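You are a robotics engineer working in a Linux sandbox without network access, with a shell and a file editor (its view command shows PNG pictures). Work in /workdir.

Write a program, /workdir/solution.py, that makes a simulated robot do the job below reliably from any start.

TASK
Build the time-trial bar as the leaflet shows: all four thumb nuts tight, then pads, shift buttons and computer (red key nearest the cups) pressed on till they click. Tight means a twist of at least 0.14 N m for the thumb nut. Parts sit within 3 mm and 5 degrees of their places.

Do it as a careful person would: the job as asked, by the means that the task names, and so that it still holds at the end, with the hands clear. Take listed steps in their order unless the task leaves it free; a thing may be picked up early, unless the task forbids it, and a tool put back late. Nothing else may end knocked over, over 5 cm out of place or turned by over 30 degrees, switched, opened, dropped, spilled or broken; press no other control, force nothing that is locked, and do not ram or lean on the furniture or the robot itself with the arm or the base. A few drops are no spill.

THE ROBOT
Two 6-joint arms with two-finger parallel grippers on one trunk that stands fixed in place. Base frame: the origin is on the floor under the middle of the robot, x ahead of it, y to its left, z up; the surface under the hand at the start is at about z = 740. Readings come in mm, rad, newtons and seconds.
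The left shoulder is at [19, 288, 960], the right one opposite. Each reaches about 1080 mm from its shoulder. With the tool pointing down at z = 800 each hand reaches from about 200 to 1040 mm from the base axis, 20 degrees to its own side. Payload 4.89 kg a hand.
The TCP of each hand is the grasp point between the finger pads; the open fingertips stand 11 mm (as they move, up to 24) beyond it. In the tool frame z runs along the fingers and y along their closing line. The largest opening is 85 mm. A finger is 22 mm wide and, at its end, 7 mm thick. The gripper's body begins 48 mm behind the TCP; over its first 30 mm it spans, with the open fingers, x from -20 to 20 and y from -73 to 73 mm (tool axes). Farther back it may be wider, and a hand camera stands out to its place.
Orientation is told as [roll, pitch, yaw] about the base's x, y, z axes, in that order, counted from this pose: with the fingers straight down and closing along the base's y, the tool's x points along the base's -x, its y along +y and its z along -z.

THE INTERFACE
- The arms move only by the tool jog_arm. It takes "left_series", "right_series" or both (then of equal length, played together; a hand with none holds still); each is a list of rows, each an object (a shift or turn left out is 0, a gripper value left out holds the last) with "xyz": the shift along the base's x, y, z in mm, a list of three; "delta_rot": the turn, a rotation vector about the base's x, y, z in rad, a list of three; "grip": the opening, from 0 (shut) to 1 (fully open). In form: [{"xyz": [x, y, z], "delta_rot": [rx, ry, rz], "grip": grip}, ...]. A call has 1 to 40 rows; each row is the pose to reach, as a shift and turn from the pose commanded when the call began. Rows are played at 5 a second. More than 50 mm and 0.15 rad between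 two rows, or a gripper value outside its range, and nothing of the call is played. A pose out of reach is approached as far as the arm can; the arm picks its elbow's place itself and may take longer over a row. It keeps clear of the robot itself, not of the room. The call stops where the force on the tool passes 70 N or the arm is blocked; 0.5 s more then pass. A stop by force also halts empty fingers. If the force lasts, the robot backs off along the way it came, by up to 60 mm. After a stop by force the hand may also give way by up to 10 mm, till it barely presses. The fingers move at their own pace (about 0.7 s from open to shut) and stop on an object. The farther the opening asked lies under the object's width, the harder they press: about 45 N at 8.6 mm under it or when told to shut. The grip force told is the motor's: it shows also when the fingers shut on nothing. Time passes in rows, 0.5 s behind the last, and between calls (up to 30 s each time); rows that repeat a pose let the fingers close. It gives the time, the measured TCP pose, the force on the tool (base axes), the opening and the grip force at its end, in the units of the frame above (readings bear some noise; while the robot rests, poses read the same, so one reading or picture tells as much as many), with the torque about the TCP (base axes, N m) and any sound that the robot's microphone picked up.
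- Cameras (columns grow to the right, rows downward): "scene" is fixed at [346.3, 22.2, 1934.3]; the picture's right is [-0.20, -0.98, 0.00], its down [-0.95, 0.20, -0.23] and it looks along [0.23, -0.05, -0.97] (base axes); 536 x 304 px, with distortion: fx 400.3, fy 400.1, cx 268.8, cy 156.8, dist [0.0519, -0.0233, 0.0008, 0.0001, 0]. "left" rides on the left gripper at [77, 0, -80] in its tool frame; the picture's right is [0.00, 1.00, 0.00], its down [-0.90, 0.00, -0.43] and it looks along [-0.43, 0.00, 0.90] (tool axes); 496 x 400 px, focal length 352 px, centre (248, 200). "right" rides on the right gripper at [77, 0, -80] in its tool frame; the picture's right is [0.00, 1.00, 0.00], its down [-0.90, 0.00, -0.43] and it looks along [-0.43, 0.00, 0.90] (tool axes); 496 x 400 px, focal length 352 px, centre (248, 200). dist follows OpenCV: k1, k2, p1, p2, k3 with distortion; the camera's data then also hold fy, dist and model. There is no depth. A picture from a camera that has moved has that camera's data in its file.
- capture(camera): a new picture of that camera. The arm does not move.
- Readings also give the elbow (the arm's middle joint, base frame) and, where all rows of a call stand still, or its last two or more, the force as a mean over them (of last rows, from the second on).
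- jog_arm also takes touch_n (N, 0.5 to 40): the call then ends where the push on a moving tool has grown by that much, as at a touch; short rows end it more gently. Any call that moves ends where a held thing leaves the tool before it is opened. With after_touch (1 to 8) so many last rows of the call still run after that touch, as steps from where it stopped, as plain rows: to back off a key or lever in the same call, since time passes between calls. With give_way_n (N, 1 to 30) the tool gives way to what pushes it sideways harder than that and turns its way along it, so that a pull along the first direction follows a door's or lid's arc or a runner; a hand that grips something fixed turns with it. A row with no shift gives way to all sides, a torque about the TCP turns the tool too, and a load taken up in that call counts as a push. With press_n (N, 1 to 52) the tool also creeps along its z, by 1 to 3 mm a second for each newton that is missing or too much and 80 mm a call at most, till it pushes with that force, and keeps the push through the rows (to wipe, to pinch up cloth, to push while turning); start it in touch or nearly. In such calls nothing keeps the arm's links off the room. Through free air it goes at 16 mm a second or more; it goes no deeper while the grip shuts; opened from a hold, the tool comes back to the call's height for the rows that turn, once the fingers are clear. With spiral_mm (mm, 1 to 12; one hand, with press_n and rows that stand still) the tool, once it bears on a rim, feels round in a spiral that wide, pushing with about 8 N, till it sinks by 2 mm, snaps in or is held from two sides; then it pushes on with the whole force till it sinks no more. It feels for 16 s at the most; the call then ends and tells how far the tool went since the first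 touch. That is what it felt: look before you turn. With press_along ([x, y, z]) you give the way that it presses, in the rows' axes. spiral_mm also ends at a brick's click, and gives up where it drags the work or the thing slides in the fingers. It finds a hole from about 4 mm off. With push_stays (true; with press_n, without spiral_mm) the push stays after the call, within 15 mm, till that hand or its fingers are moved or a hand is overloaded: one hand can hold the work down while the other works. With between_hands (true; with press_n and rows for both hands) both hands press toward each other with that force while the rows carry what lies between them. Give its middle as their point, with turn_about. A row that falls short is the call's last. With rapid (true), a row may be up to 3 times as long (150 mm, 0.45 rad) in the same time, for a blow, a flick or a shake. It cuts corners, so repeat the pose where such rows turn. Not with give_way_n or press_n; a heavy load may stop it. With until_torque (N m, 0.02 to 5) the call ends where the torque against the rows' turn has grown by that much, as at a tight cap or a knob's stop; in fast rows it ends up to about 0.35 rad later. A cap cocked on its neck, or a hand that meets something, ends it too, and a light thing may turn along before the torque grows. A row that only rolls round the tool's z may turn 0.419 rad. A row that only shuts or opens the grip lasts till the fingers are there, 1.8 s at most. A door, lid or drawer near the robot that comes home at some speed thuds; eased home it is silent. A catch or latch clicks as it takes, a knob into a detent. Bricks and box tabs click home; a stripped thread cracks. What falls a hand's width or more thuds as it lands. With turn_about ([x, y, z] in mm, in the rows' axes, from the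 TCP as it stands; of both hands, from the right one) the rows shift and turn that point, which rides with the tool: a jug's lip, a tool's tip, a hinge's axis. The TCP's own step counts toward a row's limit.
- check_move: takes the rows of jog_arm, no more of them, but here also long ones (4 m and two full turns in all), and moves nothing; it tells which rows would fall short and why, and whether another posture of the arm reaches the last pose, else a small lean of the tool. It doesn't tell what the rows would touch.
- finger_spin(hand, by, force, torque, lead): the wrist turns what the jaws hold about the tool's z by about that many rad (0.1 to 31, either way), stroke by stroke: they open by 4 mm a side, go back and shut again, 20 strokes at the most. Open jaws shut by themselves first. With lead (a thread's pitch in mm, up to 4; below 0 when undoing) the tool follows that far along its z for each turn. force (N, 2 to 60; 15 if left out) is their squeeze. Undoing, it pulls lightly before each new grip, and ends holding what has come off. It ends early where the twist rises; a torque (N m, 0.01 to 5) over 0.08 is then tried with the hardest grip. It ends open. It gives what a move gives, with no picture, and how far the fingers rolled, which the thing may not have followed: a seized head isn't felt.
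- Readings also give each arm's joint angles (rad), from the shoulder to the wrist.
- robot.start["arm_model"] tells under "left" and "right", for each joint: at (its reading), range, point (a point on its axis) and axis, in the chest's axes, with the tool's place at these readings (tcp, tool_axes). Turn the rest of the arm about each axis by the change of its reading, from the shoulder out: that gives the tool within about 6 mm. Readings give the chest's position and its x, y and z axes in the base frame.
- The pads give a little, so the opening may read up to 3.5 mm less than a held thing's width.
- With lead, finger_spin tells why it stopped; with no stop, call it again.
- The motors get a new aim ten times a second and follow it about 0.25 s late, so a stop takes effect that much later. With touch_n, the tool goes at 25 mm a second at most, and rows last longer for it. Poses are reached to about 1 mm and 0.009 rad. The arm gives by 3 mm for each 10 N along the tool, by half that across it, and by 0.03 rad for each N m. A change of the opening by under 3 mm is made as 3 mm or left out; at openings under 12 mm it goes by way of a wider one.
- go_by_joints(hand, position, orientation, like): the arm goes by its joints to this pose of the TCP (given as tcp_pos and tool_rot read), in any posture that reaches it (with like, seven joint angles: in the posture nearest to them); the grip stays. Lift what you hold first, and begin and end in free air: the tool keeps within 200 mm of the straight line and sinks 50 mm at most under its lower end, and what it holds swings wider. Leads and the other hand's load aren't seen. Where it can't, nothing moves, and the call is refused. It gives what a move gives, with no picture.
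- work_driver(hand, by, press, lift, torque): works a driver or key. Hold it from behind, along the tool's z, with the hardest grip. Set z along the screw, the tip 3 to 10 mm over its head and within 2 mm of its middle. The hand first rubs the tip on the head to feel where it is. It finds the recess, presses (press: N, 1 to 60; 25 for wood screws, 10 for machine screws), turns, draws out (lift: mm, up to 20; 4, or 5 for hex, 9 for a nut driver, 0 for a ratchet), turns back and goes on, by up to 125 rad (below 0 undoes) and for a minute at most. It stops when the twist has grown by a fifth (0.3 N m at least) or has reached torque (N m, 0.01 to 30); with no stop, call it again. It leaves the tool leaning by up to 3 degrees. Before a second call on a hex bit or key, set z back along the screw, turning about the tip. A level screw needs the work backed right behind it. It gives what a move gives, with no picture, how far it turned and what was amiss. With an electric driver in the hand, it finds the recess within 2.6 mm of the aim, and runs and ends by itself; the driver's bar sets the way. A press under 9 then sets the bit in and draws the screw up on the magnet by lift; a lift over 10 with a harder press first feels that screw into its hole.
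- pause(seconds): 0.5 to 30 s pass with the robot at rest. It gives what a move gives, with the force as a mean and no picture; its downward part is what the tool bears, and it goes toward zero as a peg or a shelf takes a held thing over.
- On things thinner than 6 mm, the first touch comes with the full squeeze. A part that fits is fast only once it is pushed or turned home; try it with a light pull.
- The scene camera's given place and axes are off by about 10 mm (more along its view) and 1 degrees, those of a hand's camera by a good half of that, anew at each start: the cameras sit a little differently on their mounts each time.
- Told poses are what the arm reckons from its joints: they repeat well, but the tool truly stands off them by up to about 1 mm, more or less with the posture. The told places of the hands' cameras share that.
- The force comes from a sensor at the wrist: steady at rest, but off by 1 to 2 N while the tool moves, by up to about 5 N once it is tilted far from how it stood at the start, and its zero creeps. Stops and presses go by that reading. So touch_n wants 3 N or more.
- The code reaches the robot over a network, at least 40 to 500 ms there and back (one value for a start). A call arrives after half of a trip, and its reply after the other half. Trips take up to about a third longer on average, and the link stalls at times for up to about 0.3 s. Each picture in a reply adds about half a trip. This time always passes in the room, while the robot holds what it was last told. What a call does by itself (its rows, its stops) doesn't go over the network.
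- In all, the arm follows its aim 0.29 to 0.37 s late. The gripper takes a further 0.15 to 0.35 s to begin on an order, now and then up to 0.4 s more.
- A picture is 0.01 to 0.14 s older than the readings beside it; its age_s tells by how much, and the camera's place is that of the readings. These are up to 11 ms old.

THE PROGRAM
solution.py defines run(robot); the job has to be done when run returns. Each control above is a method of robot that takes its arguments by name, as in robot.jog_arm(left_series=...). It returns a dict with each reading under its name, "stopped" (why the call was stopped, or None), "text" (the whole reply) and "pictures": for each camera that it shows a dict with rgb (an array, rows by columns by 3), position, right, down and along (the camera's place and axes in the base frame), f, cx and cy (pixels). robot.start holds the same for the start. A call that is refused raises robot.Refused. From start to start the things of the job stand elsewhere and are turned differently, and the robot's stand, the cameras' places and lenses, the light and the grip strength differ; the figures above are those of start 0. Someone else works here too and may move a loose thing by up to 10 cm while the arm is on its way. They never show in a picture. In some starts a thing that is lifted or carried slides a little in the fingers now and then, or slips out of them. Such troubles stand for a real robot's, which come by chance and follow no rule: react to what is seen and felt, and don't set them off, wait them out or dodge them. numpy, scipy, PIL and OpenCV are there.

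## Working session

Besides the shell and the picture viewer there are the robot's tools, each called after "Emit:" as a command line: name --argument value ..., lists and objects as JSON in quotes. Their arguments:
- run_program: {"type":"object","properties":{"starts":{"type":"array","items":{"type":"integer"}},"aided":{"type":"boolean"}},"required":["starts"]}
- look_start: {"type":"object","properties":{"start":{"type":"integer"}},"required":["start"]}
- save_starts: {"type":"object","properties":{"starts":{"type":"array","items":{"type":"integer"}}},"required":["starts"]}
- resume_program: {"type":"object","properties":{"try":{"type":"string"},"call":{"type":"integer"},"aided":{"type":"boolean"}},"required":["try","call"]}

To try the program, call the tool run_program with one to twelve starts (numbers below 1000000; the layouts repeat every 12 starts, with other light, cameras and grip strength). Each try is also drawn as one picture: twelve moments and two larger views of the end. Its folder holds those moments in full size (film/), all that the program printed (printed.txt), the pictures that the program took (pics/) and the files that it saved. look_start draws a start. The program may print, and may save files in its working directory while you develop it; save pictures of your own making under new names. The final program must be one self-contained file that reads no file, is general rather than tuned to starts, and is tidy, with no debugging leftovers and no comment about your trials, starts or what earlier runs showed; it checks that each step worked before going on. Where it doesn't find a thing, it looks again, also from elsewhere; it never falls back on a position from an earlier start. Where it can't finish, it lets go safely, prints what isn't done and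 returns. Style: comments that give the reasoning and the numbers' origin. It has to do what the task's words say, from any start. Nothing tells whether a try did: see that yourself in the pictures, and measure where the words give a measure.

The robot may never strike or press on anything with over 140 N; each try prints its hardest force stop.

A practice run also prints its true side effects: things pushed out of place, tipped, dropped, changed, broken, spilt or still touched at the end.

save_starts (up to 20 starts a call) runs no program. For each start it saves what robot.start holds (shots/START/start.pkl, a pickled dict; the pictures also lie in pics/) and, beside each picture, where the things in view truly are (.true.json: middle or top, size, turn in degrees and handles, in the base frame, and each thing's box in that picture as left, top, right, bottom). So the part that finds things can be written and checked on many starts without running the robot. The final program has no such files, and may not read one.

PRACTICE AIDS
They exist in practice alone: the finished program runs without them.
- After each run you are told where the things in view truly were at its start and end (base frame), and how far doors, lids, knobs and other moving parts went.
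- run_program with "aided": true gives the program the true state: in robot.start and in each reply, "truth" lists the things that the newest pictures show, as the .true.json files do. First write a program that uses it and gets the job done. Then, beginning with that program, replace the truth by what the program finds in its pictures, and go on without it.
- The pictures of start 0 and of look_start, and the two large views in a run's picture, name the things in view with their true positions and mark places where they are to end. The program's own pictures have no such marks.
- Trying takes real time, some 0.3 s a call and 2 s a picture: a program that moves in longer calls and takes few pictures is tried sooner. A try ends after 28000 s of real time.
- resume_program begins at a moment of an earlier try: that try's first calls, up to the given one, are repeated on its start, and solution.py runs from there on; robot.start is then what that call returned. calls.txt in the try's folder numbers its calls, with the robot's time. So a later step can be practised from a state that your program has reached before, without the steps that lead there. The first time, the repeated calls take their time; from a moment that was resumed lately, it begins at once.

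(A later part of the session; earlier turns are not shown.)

```bash
cd /workdir; ls; wc -l src/*.py; cat src/a_geom.py src/b_models.py
```

```text
__pycache__
ba.py
cal005.npy
cal005b.npy
cal12.pkl
dev.py
exp.py
fitdev.py
lib0.py
mont.py
ms.py
pics
rect.py
runs
shots
solution.py
src
start0
sv.py
t1.py
t10.py
t2.py
t20.py
t21.py
t3.py
t4.py
t5.py
t6.py
t7.py
t8.py
t9.py
v
  200 src/a_geom.py
  109 src/b_models.py
  184 src/c_vision.py
  124 src/d_arm.py
  123 src/e_find.py
  740 total
import functools
import itertools

import cv2
import numpy as np
from scipy import ndimage
from scipy.spatial import ConvexHull
from scipy.spatial.transform import Rotation


# ---------------------------------------------------------------------------------------------
# Poses: 4 x 4 matrices, mm and rad
# ---------------------------------------------------------------------------------------------

def pose(at=(0, 0, 0), turn=(0, 0, 0)):
    """The pose with this origin and this rotation (a rotation vector or a matrix)."""
    m = np.eye(4)
    m[:3, :3] = turn if np.ndim(turn) == 2 else Rotation.from_rotvec(turn).as_matrix()
    m[:3, 3] = at
    return m


def flat(x, y, z, yaw=0.0):
    return pose((x, y, z), (0, 0, yaw))


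def inv(m):
    return pose(-m[:3, :3].T @ m[:3, 3], m[:3, :3].T)


def apply(m, points):
    return np.asarray(points, float) @ m[:3, :3].T + m[:3, 3]


def shifted(m, by):
    return pose(m[:3, 3] + by, m[:3, :3])


def turn_between(a, b):
    """The rotation vector, in the parent's axes, that takes pose a's axes to b's."""
    return Rotation.from_matrix(b[:3, :3] @ a[:3, :3].T).as_rotvec()


def gap_between(a, b):
    """Distance and angle between two poses."""
    return norm(b[:3, 3] - a[:3, 3]), norm(turn_between(a, b))


def blend(a, b, s):
    return pose(a[:3, 3] + s * (b[:3, 3] - a[:3, 3]),
                Rotation.from_rotvec(s * turn_between(a, b)).as_matrix() @ a[:3, :3])


def yaw_of(m):
    return np.arctan2(m[1, 0], m[0, 0])


def tilt_of(m):
    return np.arccos(np.clip(m[2, 2], -1, 1))


def wrap(angle):
    return (angle + np.pi) % (2 * np.pi) - np.pi


def norm(v):
    return np.linalg.norm(v, axis=-1)


def unit(v):
    v = np.asarray(v, float)
    return v / np.maximum(norm(v), 1e-9)[..., None]


def grid(*axes):
    return np.array(list(itertools.product(*axes)), float)


# ---------------------------------------------------------------------------------------------
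# Shapes: unions of convex solids. One description serves for seeing and for keeping clear.
# ---------------------------------------------------------------------------------------------

def circle(radius, x=0.0, y=0.0, n=24):
    a = (np.arange(n) + 0.5) * 2 * np.pi / n
    return np.c_[x + radius * np.cos(a), y + radius * np.sin(a)]


def rounded(length, width, radius, x=0.0, y=0.0):
    """Outline of a rectangle with round corners; a stadium where the radius is half the width."""
    ring = circle(radius)
    return ring + np.sign(ring) * [length / 2 - radius, width / 2 - radius] + [x, y]


def level(outline, z):
    return np.c_[outline, np.full(len(outline), z)]


def prism(outline, z0, z1):
    return np.r_[level(outline, z0), level(outline, z1)]


def box(xs, ys, zs):
    return grid(xs, ys, zs)


def tube(a, b, radius):
    """A round bar between two points of one x-z plane."""
    along = unit(np.subtract(b, a))
    ring = circle(radius) @ np.array([[0, 1, 0], np.cross(along, [0, 1, 0])])
    return np.r_[ring + a, ring + b]


class Solid:
    """The convex hull of some points."""

    def __init__(self, points):
        self.hull = ConvexHull(points)
        self.corners = self.hull.points[self.hull.vertices]
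        self.planes = np.unique(self.hull.equations.round(5), axis=0)
        self.low, self.high = self.corners.min(0), self.corners.max(0)

    def edges(self):
        """Each edge's ends and the normals of the two faces that meet there."""
        hull = self.hull
        for i, (triangle, neighbours) in enumerate(zip(hull.simplices, hull.neighbors)):
            for k, j in enumerate(neighbours):
                if j > i and hull.equations[i, :3] @ hull.equations[j, :3] < 0.9999:
                    yield *hull.points[np.delete(triangle, k)], hull.equations[i, :3], hull.equations[j, :3]

    def distance(self, points):
        """Distance from the solid: negative inside, and never overstated."""
        return (points @ self.planes[:, :3].T + self.planes[:, 3]).max(1)

    def hides(self, points, eye, grow):
        """Whether the solid, grown by so many mm, lies between each point and the eye."""
        start = points @ self.planes[:, :3].T + self.planes[:, 3] - grow
        end = self.planes[:, :3] @ eye + self.planes[:, 3] - grow
        with np.errstate(divide="ignore", invalid="ignore"):
            cut = start / (start - end)
        enter = np.where(start > 0, np.where(end > 0, np.inf, cut), 0).max(1)
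        return enter < np.where(end > 0, cut, 1).min(1)


class Shape:
    """Solids, and marks: closed lines on level faces, such as the rims of holes."""

    def __init__(self, solids, marks=(), spacing=3.0):
        self.solids = [Solid(s) for s in solids]
        self.corners = np.vstack([s.corners for s in self.solids])
        up = np.array([0.0, 0, 1])
        lines = [(*edge, edge[2] @ edge[3] < 0.87, False) for s in self.solids for edge in s.edges()]
        for mark in marks:
            facing = up if mark[0, 2] > 0 else -up
            lines += [(a, b, facing, facing, True, True) for a, b in zip(mark, np.roll(mark, 1, 0))]
        rows = []
        for a, b, one, other, sharp, is_mark in lines:
            length = norm(b - a)
            n = max(1, round(length / spacing))
            rows += [[*(a + (b - a) * (k + 0.5) / n), *(b - a) / length, *one, *other, sharp, is_mark, length / n]
                     for k in range(n)]
        rows = np.array(rows)
        # An edge whose outside lies in or against a neighbouring solid is no edge of the whole.
        outside = rows[:, :3] + 0.6 * unit(rows[:, 6:9] + rows[:, 9:12])
        joined = np.zeros(len(rows), bool)
        for face in (rows[:, 6:9], rows[:, 9:12]):
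            joined |= self.distance(rows[:, :3] + 0.3 * face) < 0.05
        rows = rows[~joined & (self.distance(outside) > 0.05) | (rows[:, 13] > 0)]
        self.points, self.tangents, self.faces = rows[:, :3], rows[:, 3:6], (rows[:, 6:9], rows[:, 9:12])
        self.sharp, self.is_mark, self.lengths = rows[:, 12] > 0, rows[:, 13] > 0, rows[:, 14]

    def inside(self):
        """Some points spread through the shape."""
        points = np.random.default_rng(0).uniform(self.corners.min(0), self.corners.max(0), (5000, 3))
        return points[self.distance(points, 1.0) < -1][:40]

    def distance(self, points, up_to=30.0):
        found = np.full(len(points), up_to)
        for s in self.solids:
            near = np.all((points > s.low - up_to) & (points < s.high + up_to), axis=1)
            if near.any():
                found[near] = np.minimum(found[near], s.distance(points[near]))
        return found

    def hides(self, points, eye, grow):
        hidden = np.zeros(len(points), bool)
        rays = unit(points - eye)
        for s in self.solids:
            to_middle = (s.low + s.high) / 2 - eye
            near = ~hidden & (norm(np.cross(rays, to_middle)) < norm(s.high - s.low) / 2 + 2 * abs(grow))
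            if near.any():
                hidden[near] = s.hides(points[near], eye, grow)
        return hidden

    def edges_seen(self, eye):
        """Indices of the edge points that show from this eye, and which of them are outline."""
        front = [np.einsum("ij,ij->i", eye - self.points, face) > 0 for face in self.faces]
        index = np.flatnonzero((front[0] != front[1]) | (self.sharp & front[0]))
        index = index[~self.hides(self.points[index], eye, -0.15)]
        return index, (front[0] != front[1])[index]


# ---------------------------------------------------------------------------------------------
# The kit. Sizes in mm, measured on the parts. Each part's origin is the middle of its underside
# (between its holes, if it has any); x points forward as the part sits on the bar.
# ---------------------------------------------------------------------------------------------

TABLE_Z = 740.0
STUD_X, STUD_Y, STUD_TOP = 22.0, 55.0, 144.0    # four M6 studs
PUCK_X, SOCKET_X = 92.0, 172.0                  # the computer's mount; an extension's open tip


def holes(z, ys=(0,)):
    return [level(circle(3.3, x, y, 16), z) for x in (-STUD_X, STUD_X) for y in ys]


def stand_shape():
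    wing = [(-27, 66), (-13.5, 75.5), (13.5, 75.5), (24.3, 66), (13.5, 56.7), (-13.5, 56.7)]
    solids = [box((-49.7, 49.7), (-69.7, 69.7), (0, 10)), prism(circle(14.2), 10, 43), prism(circle(20), 43, 74.5),
              [(x, y, z) for x, z in wing for y in (-186, 186)]]
    for side in (-1, 1):
        y = 186 * side
        solids += [prism(rounded(84, 28, 14, 0, STUD_Y * side), 60.3, 80),
                   tube((-30, y, 66), (105, y, 66), 12), tube((105, y, 66), (135, y, 80), 12)]
        for end in (-1, 1):
            solids += [prism(circle(3, STUD_X * end, STUD_Y * side, 16), 80, STUD_TOP),
                       prism(circle(9, 38 * end, 58 * side), 10, 11.5)]
    return Shape(solids, spacing=4.0)


def riser_shape(height):
    return Shape([prism(rounded(84, 28, 14), 0, height)], holes(height) + holes(0))


def bridge_shape():
    lobes = [prism(rounded(84, 28, 14, 0, y), 0, 8) for y in (-STUD_Y, STUD_Y)]
    return Shape(lobes + [box((-12.7, 12.7), (-STUD_Y, STUD_Y), (0, 8)), box((0, PUCK_X), (-11.8, 11.8), (0, 8)),
                          prism(circle(16, PUCK_X), 0, 8), prism(circle(11, PUCK_X), 8, 12)],
                 holes(8, (-STUD_Y, STUD_Y)) + holes(0, (-STUD_Y, STUD_Y)))


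def extension_shape():
    return Shape([prism(rounded(122, 28, 14, 1), 0, 12), tube((50, 0, 11.5), (128, 0, 11.5), 10.7),
                  tube((128, 0, 11.5), (168, 0, 39.3), 10.7), prism(circle(11.5, SOCKET_X), 47, 88)],
                 holes(12) + holes(0) + [level(circle(8.6, SOCKET_X), 88)])


def cup_shape():
    # Pairs of outer and inner (y, z) along the half profile: foot, knee and rim of the wall.
    profile = [[(29.5, 0), (29, 4)], [(39, 7.5), (36.4, 9.6)], [(42, 19.2), (38.9, 19.8)]]
    strips = [[(side * y, z) for side in (-1, 1) for y, z in profile[0]]]
    strips += [[(side * y, z) for y, z in a + b] for side in (-1, 1) for a, b in zip(profile, profile[1:])]
    return Shape([[(x, y, z) for x in (-45, 45) for y, z in strip] for strip in strips], holes(4) + holes(0))


def button_shape():
    head = np.r_[prism(circle(11.6), 9, 20), level(circle(9.7), 22)]
    return Shape([prism(circle(7.5), 0, 9), head], [level(circle(6), 22.3)])


def computer_shape():
    def patch(x0, x1, y):
        return level(np.array([(x0, -y), (x1, -y), (x1, y), (x0, y)]), 18.2)
    return Shape([prism(rounded(68, 46, 7.5), 0, 18)], [patch(-17, 29, 18), patch(-29, -22, 13)])


def leaflet_shape():
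    """A board that leans back over a base sheet; the origin is the middle of its lower edge."""
    profile = [(0, 0), (0, 2), (152, 266), (155, 264), (200, 0)]
    return Shape([[(x, y, z) for x, z in profile for y in (-205, 205)]], spacing=12.0)


STAND, LEAFLET = stand_shape(), leaflet_shape()
SHAPES = {
    "red riser": riser_shape(20), "silver riser": riser_shape(10), "bridge": bridge_shape(),
    "extension": extension_shape(), "cup": cup_shape(),
    "nut": Shape([prism(circle(10), 0, 12)], [level(circle(3.5, n=16), z) for z in (0, 12)]),
    "pad": Shape([prism(rounded(87.4, 53.6, 2.5), 0, 20.5)]),
    "button": button_shape(), "computer": computer_shape()}


# ---------------------------------------------------------------------------------------------
# The hand, in the tool frame
# ---------------------------------------------------------------------------------------------

FULL_GAP = 85.0
DOWN = np.diag([-1.0, 1, -1])                   # the tool's axes at roll = pitch = yaw = 0
CAMERA_MOUNT = pose((76.9, 0, -80.3), unit([(0, 1, 0), (-0.9028, 0, -0.43), (-0.43, 0, 0.9028)]).T)


def tip_reach(gap):
    """How far the fingertips stand beyond the TCP: they swing on 57.5 mm links, from 11 to 24 mm."""
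    return np.sqrt(57.5 ** 2 - (gap / 2 - 5.5) ** 2) - 33


def finger_solids(gap):
    """Pad, back and linkage of both fingers."""
    g, t, s = gap / 2, tip_reach(gap), gap / FULL_GAP
    pieces = [(11, [(g, t), (g + 7, t), (g, t - 38), (g + 7, t - 38)]),
              (8, [(g + 7, t - 5), (g + 11.5, t - 8), (g + 14, t - 38), (g + 7, t - 38)]),
              (19, [(g, t - 38), (g + 14, t - 38), (g + 28, t - 42), (g + 32, t - 50),
                    (65 + 8 * s, -58 - 22 * s), (58 + 8 * s, -70 - 22 * s), (8, -75), (8, -62)])]
    return [[(x, side * y, z) for x in (-half, half) for y, z in outline]
            for side in (-1, 1) for half, outline in pieces]


BODY_SOLIDS = [[(x, y, z) for x in (-16, 16) for y, z in grid((-18, 18), (-47,)).tolist() + [(-43, -80), (43, -80), (-38, -100), (38, -100)]],
               prism(circle(39, n=12), -300, -95),
               [(x, y, z) for y in (-16, 16) for x, z in ((86, -78), (98, -103), (70, -115), (58, -92), (36, -125), (36, -112))]]
```

```bash
cd /workdir; cat src/c_vision.py src/d_arm.py
```

```text
# ---------------------------------------------------------------------------------------------
# Seeing: shapes are fitted to the edges in pictures
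# ---------------------------------------------------------------------------------------------

# Hue and its tolerance in degrees; brightness against the table's. Gloss and shade shift both a lot.
HUES = {"red": (0, 9), "orange": (20, 9), "yellow": (46, 11), "blue": (214, 14)}
GREYS = {"black": (0, 0.5), "dark": (0.35, 0.92), "silver": (0.55, 9), "white": (1.0, 9), "any": (0, 9)}


def ramp(value, zero, one):
    return np.clip((value - zero) / (one - zero), 0, 1)


@functools.lru_cache(None)
def fingers_shape(gap):
    return Shape(finger_solids(gap), spacing=10.0)


class View:
    """One picture of a hand camera. Its pose follows the arm's latest calibration."""

    def __init__(self, picture, arm):
        axes = Rotation.from_matrix(np.array([picture["right"], picture["down"], picture["along"]]).T)
        self.told = pose(picture["position"], axes.as_matrix())
        self.tool = self.told @ inv(CAMERA_MOUNT)
        self.arm = arm
        self.fingers = (fingers_shape(round(arm.gap)), self.tool)
        self.rgb = np.asarray(picture["rgb"])
        # Blur acts on light, not on stored values: only in linear light does an edge keep its place.
        self.light = cv2.GaussianBlur((self.rgb.astype(np.float32) / 255) ** 2.2, (0, 0), 0.6)
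        self.focal = picture["f"]
        self.centre = np.array([picture["cx"], picture["cy"]]) - 0.5
        self.size = np.array(self.rgb.shape[1::-1])
        self.tint = functools.cache(self.tint)

    @property
    def camera(self):
        return self.told @ self.arm.camera_error

    def project(self, points):
        """Pixels of points in the base frame; far off the picture for points behind the camera."""
        q = apply(inv(self.camera), points)
        return self.focal * q[..., :2] / np.maximum(q[..., 2:], 1e-2) + self.centre

    def shows(self, points, others=(), grow=1.0):
        """Which points lie in the picture, hidden neither by the fingers nor by the other things."""
        pixels = self.project(points)
        seen = np.all((pixels > 3) & (pixels < self.size - 4), axis=1)
        for shape, where in (self.fingers, *others):
            if seen.any():
                back = inv(where)
                seen[seen] = ~shape.hides(apply(back, points[seen]), apply(back, self.camera[:3, 3]), grow)
        return seen

    def clear_of(self, things):
        """A mask of the pixels that show neither the fingers nor any of these things."""
        mask = np.ones(self.rgb.shape[:2], np.uint8)
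        for shape, where in (self.fingers, *things):
            to_camera = inv(self.camera) @ where
            for solid in shape.solids:
                q = apply(to_camera, solid.corners)
                if (q[:, 2] > 5).any():
                    pixels = self.focal * q[:, :2] / np.maximum(q[:, 2:], 5) + self.centre
                    cv2.fillConvexPoly(mask, cv2.convexHull(pixels.round().astype(np.int32)), 0)
        return cv2.erode(mask, np.ones((7, 7)), borderValue=0).astype(np.float32)

    def tone(self):
        """The picture with the grey of the table, which fills most of it, scaled to 1."""
        image = self.light ** (1 / 2.2)
        bright = image[200:][image[200:].mean(2) > 0.12]
        return image / np.median(bright, axis=0) if len(bright) else image

    def tint(self, colour):
        """How well each pixel has this colour, from 0 to 1."""
        hue, saturation, value = cv2.split(cv2.cvtColor(self.tone, cv2.COLOR_RGB2HSV))
        if colour in HUES:
            middle, half_width = HUES[colour]
            off = abs((hue - middle + 180) % 360 - 180)
            return ramp(off, half_width + 6, half_width) * ramp(saturation, 0.2, 0.35) * ramp(value, 0.1, 0.2)
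        low, high = GREYS[colour]
        return ramp(value, low - 0.12, low) * ramp(value, high + 0.12, high) * ramp(saturation * value, 0.25, 0.15)

    def sample(self, image, pixels):
        pixels = np.clip(pixels, -5, 5000).astype(np.float32)
        return cv2.remap(image, pixels[..., 0], pixels[..., 1], cv2.INTER_CUBIC, borderMode=cv2.BORDER_REPLICATE)


class EdgeMatch:
    """A shape's visible edge points in one view, each with the picture's edge next to it."""

    def __init__(self, view, shape, where, others, reach):
        self.view = view
        index, outline = shape.edges_seen(apply(inv(where), view.camera[:3, 3]))
        seen = view.shows(apply(where, shape.points[index]), others)
        index, self.outline = index[seen], outline[seen]
        self.points, self.is_mark = shape.points[index], shape.is_mark[index]
        self.count = len(index)
        if not self.count:
            return
        pixels = view.project(apply(where, self.points))
        step = view.project(apply(where, self.points + 0.1 * shape.tangents[index])) - pixels
        self.normals = unit(step[:, ::-1] * [-1, 1])
        self.length = 10 * norm(step) * shape.lengths[index]                # in pixels
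        offsets = np.arange(-reach - 1.5, reach + 1.51, 0.5)
        profile = view.sample(view.light, pixels[:, None] + offsets[:, None] * self.normals[:, None])
        rise = profile[:, 2:] - profile[:, :-2]
        slope, offsets = norm(rise), offsets[2:-2]
        # Contrast in grey levels per pixel, so that dark edges count as they do for the eye.
        contrast = (116 * slope / (np.maximum(profile[:, 1:-1].mean(2), 0) + 0.003) ** 0.55)[:, 1:-1]
        peaks = (slope[:, 1:-1] >= slope[:, 2:]) & (slope[:, 1:-1] > slope[:, :-2])
        merit = peaks * np.minimum(contrast, 40) * np.exp(-0.7 * (offsets / reach) ** 2)
        rows, k = np.arange(self.count), merit.argmax(1)
        a, b, c = (slope[rows, k + i] for i in range(3))
        self.offset = offsets[k] + np.clip(0.25 * (a - c) / np.minimum(a - 2 * b + c, -1e-9), -0.25, 0.25)
        self.found = pixels + self.offset[:, None] * self.normals
        self.strength = np.clip((contrast[rows, k] - 4) / 12, 0, 1) * peaks[rows, k]
        self.polarity = np.sign(rise[rows, k + 1].sum(1))

    def linearised(self, where):
        """Misses along the normals, and their change with a small move of the shape and of the camera."""
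        to_camera = inv(self.view.camera) @ where
        q = apply(to_camera, self.points)
        miss = np.einsum("ij,ij->i", self.view.project(apply(where, self.points)) - self.found, self.normals)
        by_q = np.c_[self.normals, -np.einsum("ij,ij->i", self.normals, q[:, :2]) / q[:, 2]]
        by_q *= self.view.focal / q[:, 2:]
        by_point = by_q @ to_camera[:3, :3]
        return miss, np.c_[by_point, np.cross(self.points, by_point)], -np.c_[by_q, np.cross(q, by_q)]


# How far a pose may differ from its guess along and about its own axes (mm, rad).
ON_TABLE = (30, 30, 0.7, 0.003, 0.003, 0.5)
ANYHOW = (10, 10, 10, 0.2, 0.2, 0.2)
VIEW_NOISE = 0.5        # px: the told pose of each single view is off by about that
EDGE_NOISE = 1.0        # px for 3 px of edge; above their scatter, since neighbours err together


def fit(shape, guess, views, others=(), freedom=ON_TABLE, reaches=(6, 3, 2, 1.5), calibrate=False):
    """The pose near the guess at which the shape's edges lie best on those of the pictures.

    With calibrate, the error of the camera's mount is solved for too. Returns the pose and the
    edge matches of the last round.
    """
    where, matches = guess, []
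    for reach in reaches:
        matches = [m for m in (EdgeMatch(v, shape, where, others, reach) for v in views) if m.count]
        if not matches:
            break
        # Unknowns: pose (6), camera mount (6), a shift of all edges to their dark side, a shift per view.
        blocks = []
        for i, m in enumerate(matches):
            miss, by_pose, by_camera = m.linearised(where)
            by_view = np.zeros((m.count, 2 * len(matches)))
            by_view[:, 2 * i:2 * i + 2] = m.normals
            weight = m.strength * np.minimum(m.length / 3, 1.5) / EDGE_NOISE ** 2
            blocks.append(np.c_[miss, weight, by_pose, by_camera, m.polarity, by_view])
        table = np.vstack(blocks)
        miss, weight, jacobian = table[:, 0], table[:, 1], table[:, 2:]
        spread = np.r_[freedom, np.array([10, 10, 10, 0.02, 0.02, 0.02]) * (1 if calibrate else 1e-6), 0.3,
                       np.full(2 * len(matches), VIEW_NOISE / 4 if len(matches) > 1 else 1e-4)]
        so_far = inv(guess) @ where
        drift = np.zeros(len(spread))
        drift[:6] = np.r_[so_far[:3, 3], turn_between(np.eye(4), so_far)]
        x = np.zeros(len(spread))
        for _ in range(6):
            w = weight / (1 + ((miss + jacobian @ x) / (reach / 3)) ** 2)
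            x = -np.linalg.solve(jacobian.T @ (jacobian * w[:, None]) + np.diag(spread ** -2.0),
                                 jacobian.T @ (w * miss) + drift / spread ** 2)
        where = where @ pose(x[:3], x[3:6])
        if calibrate:
            views[0].arm.camera_error = views[0].arm.camera_error @ pose(x[6:9], x[9:12])
    return where, matches


def support(matches, within=1.0):
    """The share of the visible outline and marks that has an edge of the picture on it."""
    hit = total = 0.0
    for m in matches:
        length = m.length * (m.outline | m.is_mark)
        hit += (length * m.strength * (abs(m.offset) < within)).sum()
        total += length.sum()
    return hit / max(total, 20.0)


# ---------------------------------------------------------------------------------------------
# One arm: its reach, its moves, its camera
# ---------------------------------------------------------------------------------------------

ROW_MM, ROW_RAD = 46.0, 0.135       # a little under what one row may take


class Trouble(Exception):
    """A step did not work out; the caller may look again and retry."""


class Arm:
    def __init__(self, robot, name):
        self.robot, self.name = robot, name
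        self.side = 1 if name == "left" else -1
        self.reading = robot.start
        self.sounds = []
        self.camera_error = np.eye(4)       # true camera pose in the frame of the told one
        self.tcp_bias = np.zeros(3)         # the TCP as the camera's pose implies it, less the told TCP
        self.latest = None                  # the picture taken since the last move, if any
        self.aim = self.tool                # the commanded pose, which rows count from
        model = robot.start["arm_model"][name]
        self.turning = [i for i, axis in enumerate(model["axis"]) if norm(axis) > 0.5]
        chest = pose(robot.start["chest position"], np.array(robot.start["chest axes"]).T)
        self.zero = np.array(model["at"])[self.turning]
        self.limits = np.array(model["range"])[self.turning]
        self.pivots = apply(chest, np.array(model["point"])[self.turning])
        self.axes = unit(np.array(model["axis"])[self.turning]) @ chest[:3, :3].T
        self.home = chest @ pose(model["tcp"], Rotation.from_matrix(np.array(model["tool_axes"]).T).as_matrix())

    def read(self, key):
        return np.array(self.reading[f"{self.name}_{key}"], float)

    @property
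    def tool(self):
        """The measured pose of the TCP, in the frame that this arm's pictures are told in."""
        if self.latest is not None:
            return self.latest.tool
        axes = Rotation.from_euler("xyz", self.read("tool_rot")).as_matrix() @ DOWN
        return pose(self.read("tcp_pos") + self.tcp_bias, axes)

    @property
    def gap(self):
        return float(np.clip(self.read("finger_gap"), 0, FULL_GAP))

    @property
    def joints(self):
        return self.read("joint angles")[self.turning]

    def forward(self, joints):
        """The tool's pose, and a point on and the direction of each joint's axis."""
        turns = Rotation.from_rotvec(self.axes * (joints - self.zero)[:, None]).as_matrix()
        turn, shift, pivots, axes = np.eye(3), np.zeros(3), [], []
        for own, pivot, axis in zip(turns, self.pivots, self.axes):
            pivots.append(turn @ pivot + shift)
            axes.append(turn @ axis)
            turn = turn @ own
            shift = pivots[-1] - turn @ pivot
        return pose(shift, turn) @ self.home, np.array(pivots), np.array(axes)

    def solve(self, target, near=None):
        """Joint angles for a tool pose, or None if it is out of easy reach.

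        With near, the wrist roll stays continuous with those angles; else any roll in range will do.
        """
        joints = (self.zero if near is None else near).copy()
        for _ in range(25):
            tool, pivots, axes = self.forward(joints)
            # The first five joints place the TCP and aim the fingers; the last one only rolls.
            miss = np.r_[target[:3, 3] - tool[:3, 3], 300 * (target[:3, 2] - tool[:3, 2])]
            if norm(miss) < 0.3:
                break
            jacobian = np.c_[np.cross(axes, tool[:3, 3] - pivots), 300 * np.cross(axes, tool[:3, 2])][:5].T
            step = np.linalg.solve(jacobian.T @ jacobian + 30 * np.eye(5), jacobian.T @ miss)
            joints[:5] += step * min(1, 0.5 / abs(step).max())
            joints[2] = max(joints[2], 0.2)
        else:
            return None
        joints[5] += turn_between(tool, target) @ axes[5]
        if near is None:
            joints[5] = wrap(joints[5])
        # The model is good to 6 mm only, so the elbow keeps well short of straight.
        inside = np.all(joints > self.limits[:, 0] + 0.12) and np.all(joints < self.limits[:, 1] - 0.12)
        return joints if inside and joints[2] > 0.35 else None

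    def call(self, control, **arguments):
        self.reading = getattr(self.robot, control)(**arguments)
        self.latest = None
        self.aim = self.tool
        return self.reading

    def play(self, poses, gap=None, **options):
        """Plays poses as rows. Returns why it stopped, or None."""
        for first in range(0, len(poses), 40):
            start, part = self.aim, poses[first:first + 40]
            rows = [{"xyz": (p[:3, 3] - start[:3, 3]).tolist(), "delta_rot": turn_between(start, p).tolist()}
                    for p in part]
            if gap is not None:
                rows[0]["grip"] = float(np.clip(gap / FULL_GAP, 0, 1))
            if self.call("jog_arm", **{f"{self.name}_series": rows}, **options)["stopped"]:
                break
            # The tool stops a few tenths of a mm off its aim, by chance. Taking each reading for
            # the aim would add up two such errors; a third of it only mends a lasting offset.
            distance, angle = gap_between(part[-1], self.tool)
            if distance < 2.5 and angle < 0.03 and "press_n" not in options:
                self.aim = blend(part[-1], self.tool, 0.33 if gap_between(start, part[-1])[0] > 1 else 0)
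        return self.reading["stopped"]

    def rows_through(self, waypoints, step=ROW_MM):
        rows, last = [], self.aim
        for target in waypoints:
            distance, angle = gap_between(last, target)
            n = max(1, int(np.ceil(max(distance / step, angle / ROW_RAD))))
            rows += [blend(last, target, (k + 1) / n) for k in range(n)]
            last = target
        return rows

    def look(self):
        self.latest = View(self.robot.capture(camera=self.name)["pictures"][self.name], self)
        bias = self.latest.tool[:3, 3] - self.read("tcp_pos")
        self.aim, self.tcp_bias = shifted(self.aim, bias - self.tcp_bias), bias
        return self.latest
```

```bash
cd /workdir; cat src/e_find.py; cat dev.py sv.py t20.py t21.py
```

```text
# ---------------------------------------------------------------------------------------------
# Finding: pictures are laid onto level planes, where a shape's outline is slid over them
# ---------------------------------------------------------------------------------------------

CELL, LEVEL, DIRECTIONS = 2.5, 5.0, 8       # mm across, mm in height, bins of edge direction


def outline_from_above(shape, rest):
    """Rows (x, y, z, direction) along the shape's outline and marks, and points (x, y, z) in it."""
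    corners = apply(rest, shape.corners)
    eye = apply(inv(rest), np.r_[corners[:, :2].mean(0), 5000])
    index, is_outline = shape.edges_seen(eye)
    tangents = shape.tangents[index] @ rest[:3, :3].T
    keep = (is_outline | shape.is_mark[index]) & (abs(tangents[:, 2]) < 0.9)
    edges = np.c_[apply(rest, shape.points[index]), np.arctan2(tangents[:, 1], tangents[:, 0])][keep]
    chance = shape.lengths[index][keep]
    some = np.random.default_rng(0).choice(len(edges), min(60, len(edges)), replace=False, p=chance / chance.sum())
    return edges[some], apply(rest, shape.inside[:20])


class TableMap:
    """What several views show together of a rectangle of the table and of the space above it."""

    def __init__(self, views, known, low, high):
        self.low = np.array(low, float)
        self.size = tuple(np.ceil((np.array(high) - low) / CELL).astype(int))
        self.views = [(view, view.clear_of(known)) for view in views]
        self.warps, self.edges, self.tints = (functools.cache(f) for f in (self.warps, self.edges, self.tints))

    def warps(self, height):
        """For each view: a function that lays an image onto this level, and each cell's weight."""
        cells = np.array([[0, CELL, self.low[0]], [CELL, 0, self.low[1]], [0, 0, TABLE_Z + height], [0, 0, 1]])
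        found = []
        for view, clear in self.views:
            to_camera = (inv(view.camera) @ cells)[:3]
            lens = np.array([[view.focal, 0, view.centre[0]], [0, view.focal, view.centre[1]], [0, 0, 1]])
            lay = functools.partial(cv2.warpPerspective, M=lens @ to_camera, dsize=self.size[::-1],
                                    flags=cv2.INTER_LINEAR | cv2.WARP_INVERSE_MAP)
            rows, columns = (i.astype(np.float32) for i in np.ogrid[:self.size[0], :self.size[1]])
            a, b, c = to_camera[2].astype(np.float32)
            depth = a * columns + b * rows + c
            # Near views count more, as they show more.
            weight = lay(clear) * (depth > 20) / np.maximum(depth / 300, 1) ** 3
            if weight.any():
                found.append((view, lay, weight))
        return found

    def mean(self, height, feature, channels=()):
        total, weights = np.zeros(channels + self.size, np.float32), np.full(self.size, 0.02, np.float32)
        for view, lay, weight in self.warps(height):
            total += weight * feature(view, lay)
            weights += weight
        return total / weights

    def edges(self, height):
        """For each direction, how clearly the views agree on an edge that runs that way."""
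        def doubled_angle(view, lay):
            image = lay(np.log(view.tone + 0.15))
            dx, dy = (cv2.Sobel(image, -1, *order, scale=1 / 8) for order in ((0, 1), (1, 0)))
            add = np.ones((1, 3), np.float32)
            a, b = cv2.transform(dy * dy - dx * dx, add), cv2.transform(-2 * dx * dy, add)
            return np.array([a, b]) / (np.hypot(a, b) + 0.003)    # half weight at 3 % a cell: above soft shadows
        a, b = self.mean(height, doubled_angle, (2,))
        angles = 2 * np.pi * np.arange(DIRECTIONS, dtype=np.float32) / DIRECTIONS
        return [cv2.GaussianBlur(np.maximum(a * np.cos(t) + b * np.sin(t), 0), (0, 0), 0.6) for t in angles]

    def tints(self, height, colour):
        return self.mean(height, lambda view, lay: lay(view.tint(colour)))

    def along(self, images, points, yaw):
        """The mean over these points, each in its own image, for every place of the origin."""
        total = np.zeros(self.size, np.float32)
        for image, shift in zip(images, (apply(flat(0, 0, 0, yaw), points)[:, :2] / CELL).round().astype(int)):
            if np.all(abs(shift) < self.size):
                target = tuple(slice(max(0, -s), n - max(0, s)) for s, n in zip(shift, self.size))
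                total[target] += image[tuple(slice(max(0, s), n - max(0, -s)) for s, n in zip(shift, self.size))]
        return total / len(points)

    def search(self, shape, rest, colour, yaws, count):
        """The poses on the table at which outline and colour suit the shape best."""
        edges, inside = outline_from_above(shape, rest)
        step = LEVEL if edges[:, 2].max() < 100 else 4 * LEVEL
        fields = [self.edges(step * round(z / step)) for z in edges[:, 2]]
        tints = [self.tints(2 * step * round(z / step / 2), colour) for z in inside[:, 2]]
        best, best_yaw = np.zeros(self.size, np.float32), np.zeros(self.size)
        for yaw in yaws:
            bins = ((edges[:, 3] + yaw) / np.pi * DIRECTIONS).round().astype(int) % DIRECTIONS
            score = self.along([f[k] for f, k in zip(fields, bins)], edges[:, :3], yaw) * self.along(tints, inside, yaw)
            best_yaw[score > best] = yaw
            np.maximum(best, score, out=best)
        peaks = np.argwhere((best == cv2.dilate(best, np.ones((9, 9)))) & (best > 0.05))
        peaks = sorted(map(tuple, peaks), key=lambda cell: -best[cell])[:count]
        return [(float(best[cell]), flat(*(self.low + CELL * np.array(cell)), TABLE_Z, best_yaw[cell]) @ rest) for cell in peaks]


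def seen_share(view, shape, where, others):
    """How much of the shape's surface is in the picture and not hidden by other things."""
    return view.shows(apply(where, shape.points[::1 + len(shape.points) // 40]), others).mean()


def best_views(views, shape, where, others, count):
    worth = [seen_share(v, shape, where, others) / norm(v.camera[:3, 3] - where[:3, 3]) for v in views]
    return [views[i] for i in np.argsort(worth)[::-1][:count] if worth[i] > 0]


def colour_share(views, shape, where, colour, others):
    """How well the pixels that the shape would cover have its colour."""
    tints = []
    for view in views:
        points = apply(where, shape.inside)
        pixels = view.project(points[view.shows(points, others, 2.0)])
        if len(pixels):
            tints += view.sample(view.tint(colour), pixels[None])[0].tolist()
    return np.sum(tints) / max(len(tints), 5)


def examine(shape, colour, guess, views, others, freedom=ON_TABLE, reaches=(6, 4, 2.5, 1.5)):
    """Fits a shape near the guess. Returns how credible it is there, from 0 to 1, and its pose."""
    views = best_views(views, shape, guess, others, 4)
    where, matches = fit(shape, guess, views, others, freedom, reaches)
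    return support(matches, 1.3) * min(1.0, colour_share(views, shape, where, colour, others) / 0.7), where
import pickle,time,glob,os
for _f in sorted(glob.glob('/workdir/src/*.py')): exec(compile(open(_f).read(),_f,'exec'))
np.set_printoptions(precision=2,suppress=True,linewidth=160)
rad=np.radians;deg=np.degrees
def fmt(T): return f"{T[:3,3].round(2)} {deg(Rotation.from_matrix(T[:3,:3]).as_euler('xyz')).round(2)}"
def overlay(v,items,sc=2,crop=False,g=.7,flip=True):
    im=cv2.resize((255*(v.rgb[:,:,::-1]/255.)**g).astype(np.uint8),None,fx=sc,fy=sc,interpolation=cv2.INTER_CUBIC);al=[]
    for sh,T in items:
        idx,_=sh.edges_seen(apply(inv(T),v.camera[:3,3]));uv=(v.project(apply(T,sh.points[idx]))+.5)*sc-.5;al.append(uv)
        for a in uv:
            if abs(a).max()<1e4: cv2.circle(im,(int(a[0]*8),int(a[1]*8)),6,(0,255,0),-1,cv2.LINE_AA,3)
    if crop:
        uv=np.vstack(al);lo=np.maximum(uv.min(0)-30,0).astype(int);hi=(uv.max(0)+30).astype(int);im=im[lo[1]:hi[1],lo[0]:hi[0]]
    return np.ascontiguousarray(im[::-1,::-1]) if flip else im
def stack(rows,f='/workdir/v/a.png'):
    R=[]
    for r in rows:
        H=max(i.shape[0] for i in r);R.append(np.hstack([cv2.copyMakeBorder(i,0,H-i.shape[0],0,4,0) for i in r]))
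    W=max(i.shape[1] for i in R);cv2.imwrite(f,np.vstack([cv2.copyMakeBorder(i,0,4,0,W-i.shape[1],0) for i in R]))
def sheet(ims,cols,f='/workdir/v/a.png'): stack([ims[i:i+cols] for i in range(0,len(ims),cols)],f)
def truth_pose(t):
    kind={'tall red riser':'red riser','short silver riser':'silver riser','blue bridge':'bridge','bar extension':'extension','white arm cup':'cup','thumb nut':'nut','grey arm pad':'pad','orange shift button':'button','bike computer':'computer'}.get(t['name'])
    if kind is None: return None,None
    T=flat(*t['centre'][:2],740,rad(t['yaw']+90))@pose(({'bridge':-33,'extension':-62}.get(kind,0),0,0))
    return kind,T
def toolat(x,y,z,yaw=0,pitch=0): return pose((x,y,z),Rotation.from_euler('xyz',(0,-pitch,yaw)).as_matrix()@DOWN)
class FakeArm:
    def __init__(s): s.gap=85;s.camera_error=np.eye(4)
from dev import *
import json
def load(n,run='012'):
    d=pickle.load(open(f'/workdir/runs/{run}_start{n}/shots.pkl','rb'))
    arms={'left':FakeArm(),'right':FakeArm()}
    vs=[]
    for h,t,p in d['shots']:
        v=View(p,arms[h]);v.tag=(h,t);vs.append(v)
    return arms,vs
def truth(n):
    out=[]
    for c in ('scene','left','right'):
        for t in json.load(open(f'/workdir/shots/{n}/pics/000_{c}.true.json'))['things']:
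            if not any(u['centre']==t['centre'] for u in out): out.append(t)
    return out
def silhouette(v,things):
    m=np.zeros(v.rgb.shape[:2],np.uint8)
    for sh,T in things:
        for s in sh.solids:
            q=apply(inv(v.camera)@T,s.corners)
            if (q[:,2]>3).sum()<3: continue
            uv=v.focal*q[:,:2]/np.maximum(q[:,2:],3)+v.centre
            cv2.fillConvexPoly(m,cv2.convexHull(uv.round().astype(np.int32)),1)
    return m
def mosaic(vs,h=0,cell=2.,x0=150,x1=1250,y0=-950,y1=750):
    X,Y=np.meshgrid(np.arange(x1,x0,-cell),np.arange(y1,y0,-cell),indexing='ij');P=np.dstack([X,Y,np.full_like(X,740+h)])
    L=[]
    for v in vs:
        uv=v.project(P);m=cv2.dilate(silhouette(v,[v.fingers]),np.ones((9,9)))
        uvf=np.clip(uv,-5,5000).astype(np.float32)
        ok=cv2.remap(1-m,uvf[...,0],uvf[...,1],cv2.INTER_NEAREST)>0
        im=v.sample(v.rgb,uv).astype(np.float32);im[~ok]=np.nan;L.append(im)
    import warnings;warnings.simplefilter('ignore')
    return np.nan_to_num(np.nanmedian(L,0)).astype(np.uint8)[:,:,::-1].copy()
from sv import *
cal={}
for n in range(12):
    arms,vs=load(n);t0=time.time()
    use=[v for v in vs if v.tag[1] in (1,2,6,8)]
    M=TableMap(use,[],(250,-500),(1100,500))
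    c=M.search(STAND,np.eye(4),'black',rad(np.arange(-30,31,3)),3)
    print(n,[(round(s,2),T[:2,3].round().tolist(),round(deg(yaw_of(T)))) for s,T in c],round(time.time()-t0,1))
    cal[n]={}
    for k,a in arms.items():
        V=[v for v in vs if v.tag[0]==k and v.tag[1] in ('start',1,2,5,6,7,8,11,12)]
        S,m=fit(STAND,c[0][1],V,freedom=(30,30,1,.002,.002,.3),reaches=(20,14,10,6,4,3,2,1.5,1.5),calibrate=True)
        print('  ',k,fmt(S),fmt(a.camera_error),round(support(m),2),round(time.time()-t0,1));cal[n][k]=(S,a.camera_error)
pickle.dump(cal,open('cal12.pkl','wb'))
from sv import *
import sys
cal=pickle.load(open('cal12.pkl','rb'))
K={'red riser':('red',180,2),'silver riser':('silver',180,2),'bridge':('blue',360,1),'extension':('black',360,2),'cup':('white',180,2),'nut':('yellow',0,4),'pad':('dark',180,2),'button':('orange',0,2),'computer':('any',360,1)}
res={}
for n in map(int,sys.argv[1:]):
    arms,vs=load(n);t0=time.time()
    for k in arms: arms[k].camera_error=cal[n][k][1]
    S=cal[n]['left'][0];known=[(STAND,S)]
    M=TableMap(vs,known,(S[0,3]+150,-1100),(1250,700))
    c=M.search(LEAFLET,np.eye(4),'white',rad(np.arange(-9,10,1.5)),6)
    out=[]
    for s,T in c:
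        q,T2=examine(LEAFLET,'white',T,vs,known,reaches=(12,8,4,2));out.append((round(s,2),round(q,2),(T2[:2,3]-S[:2,3]).round().tolist(),round(deg(yaw_of(T2)),1)))
    print(n,out,round(time.time()-t0,1))
```

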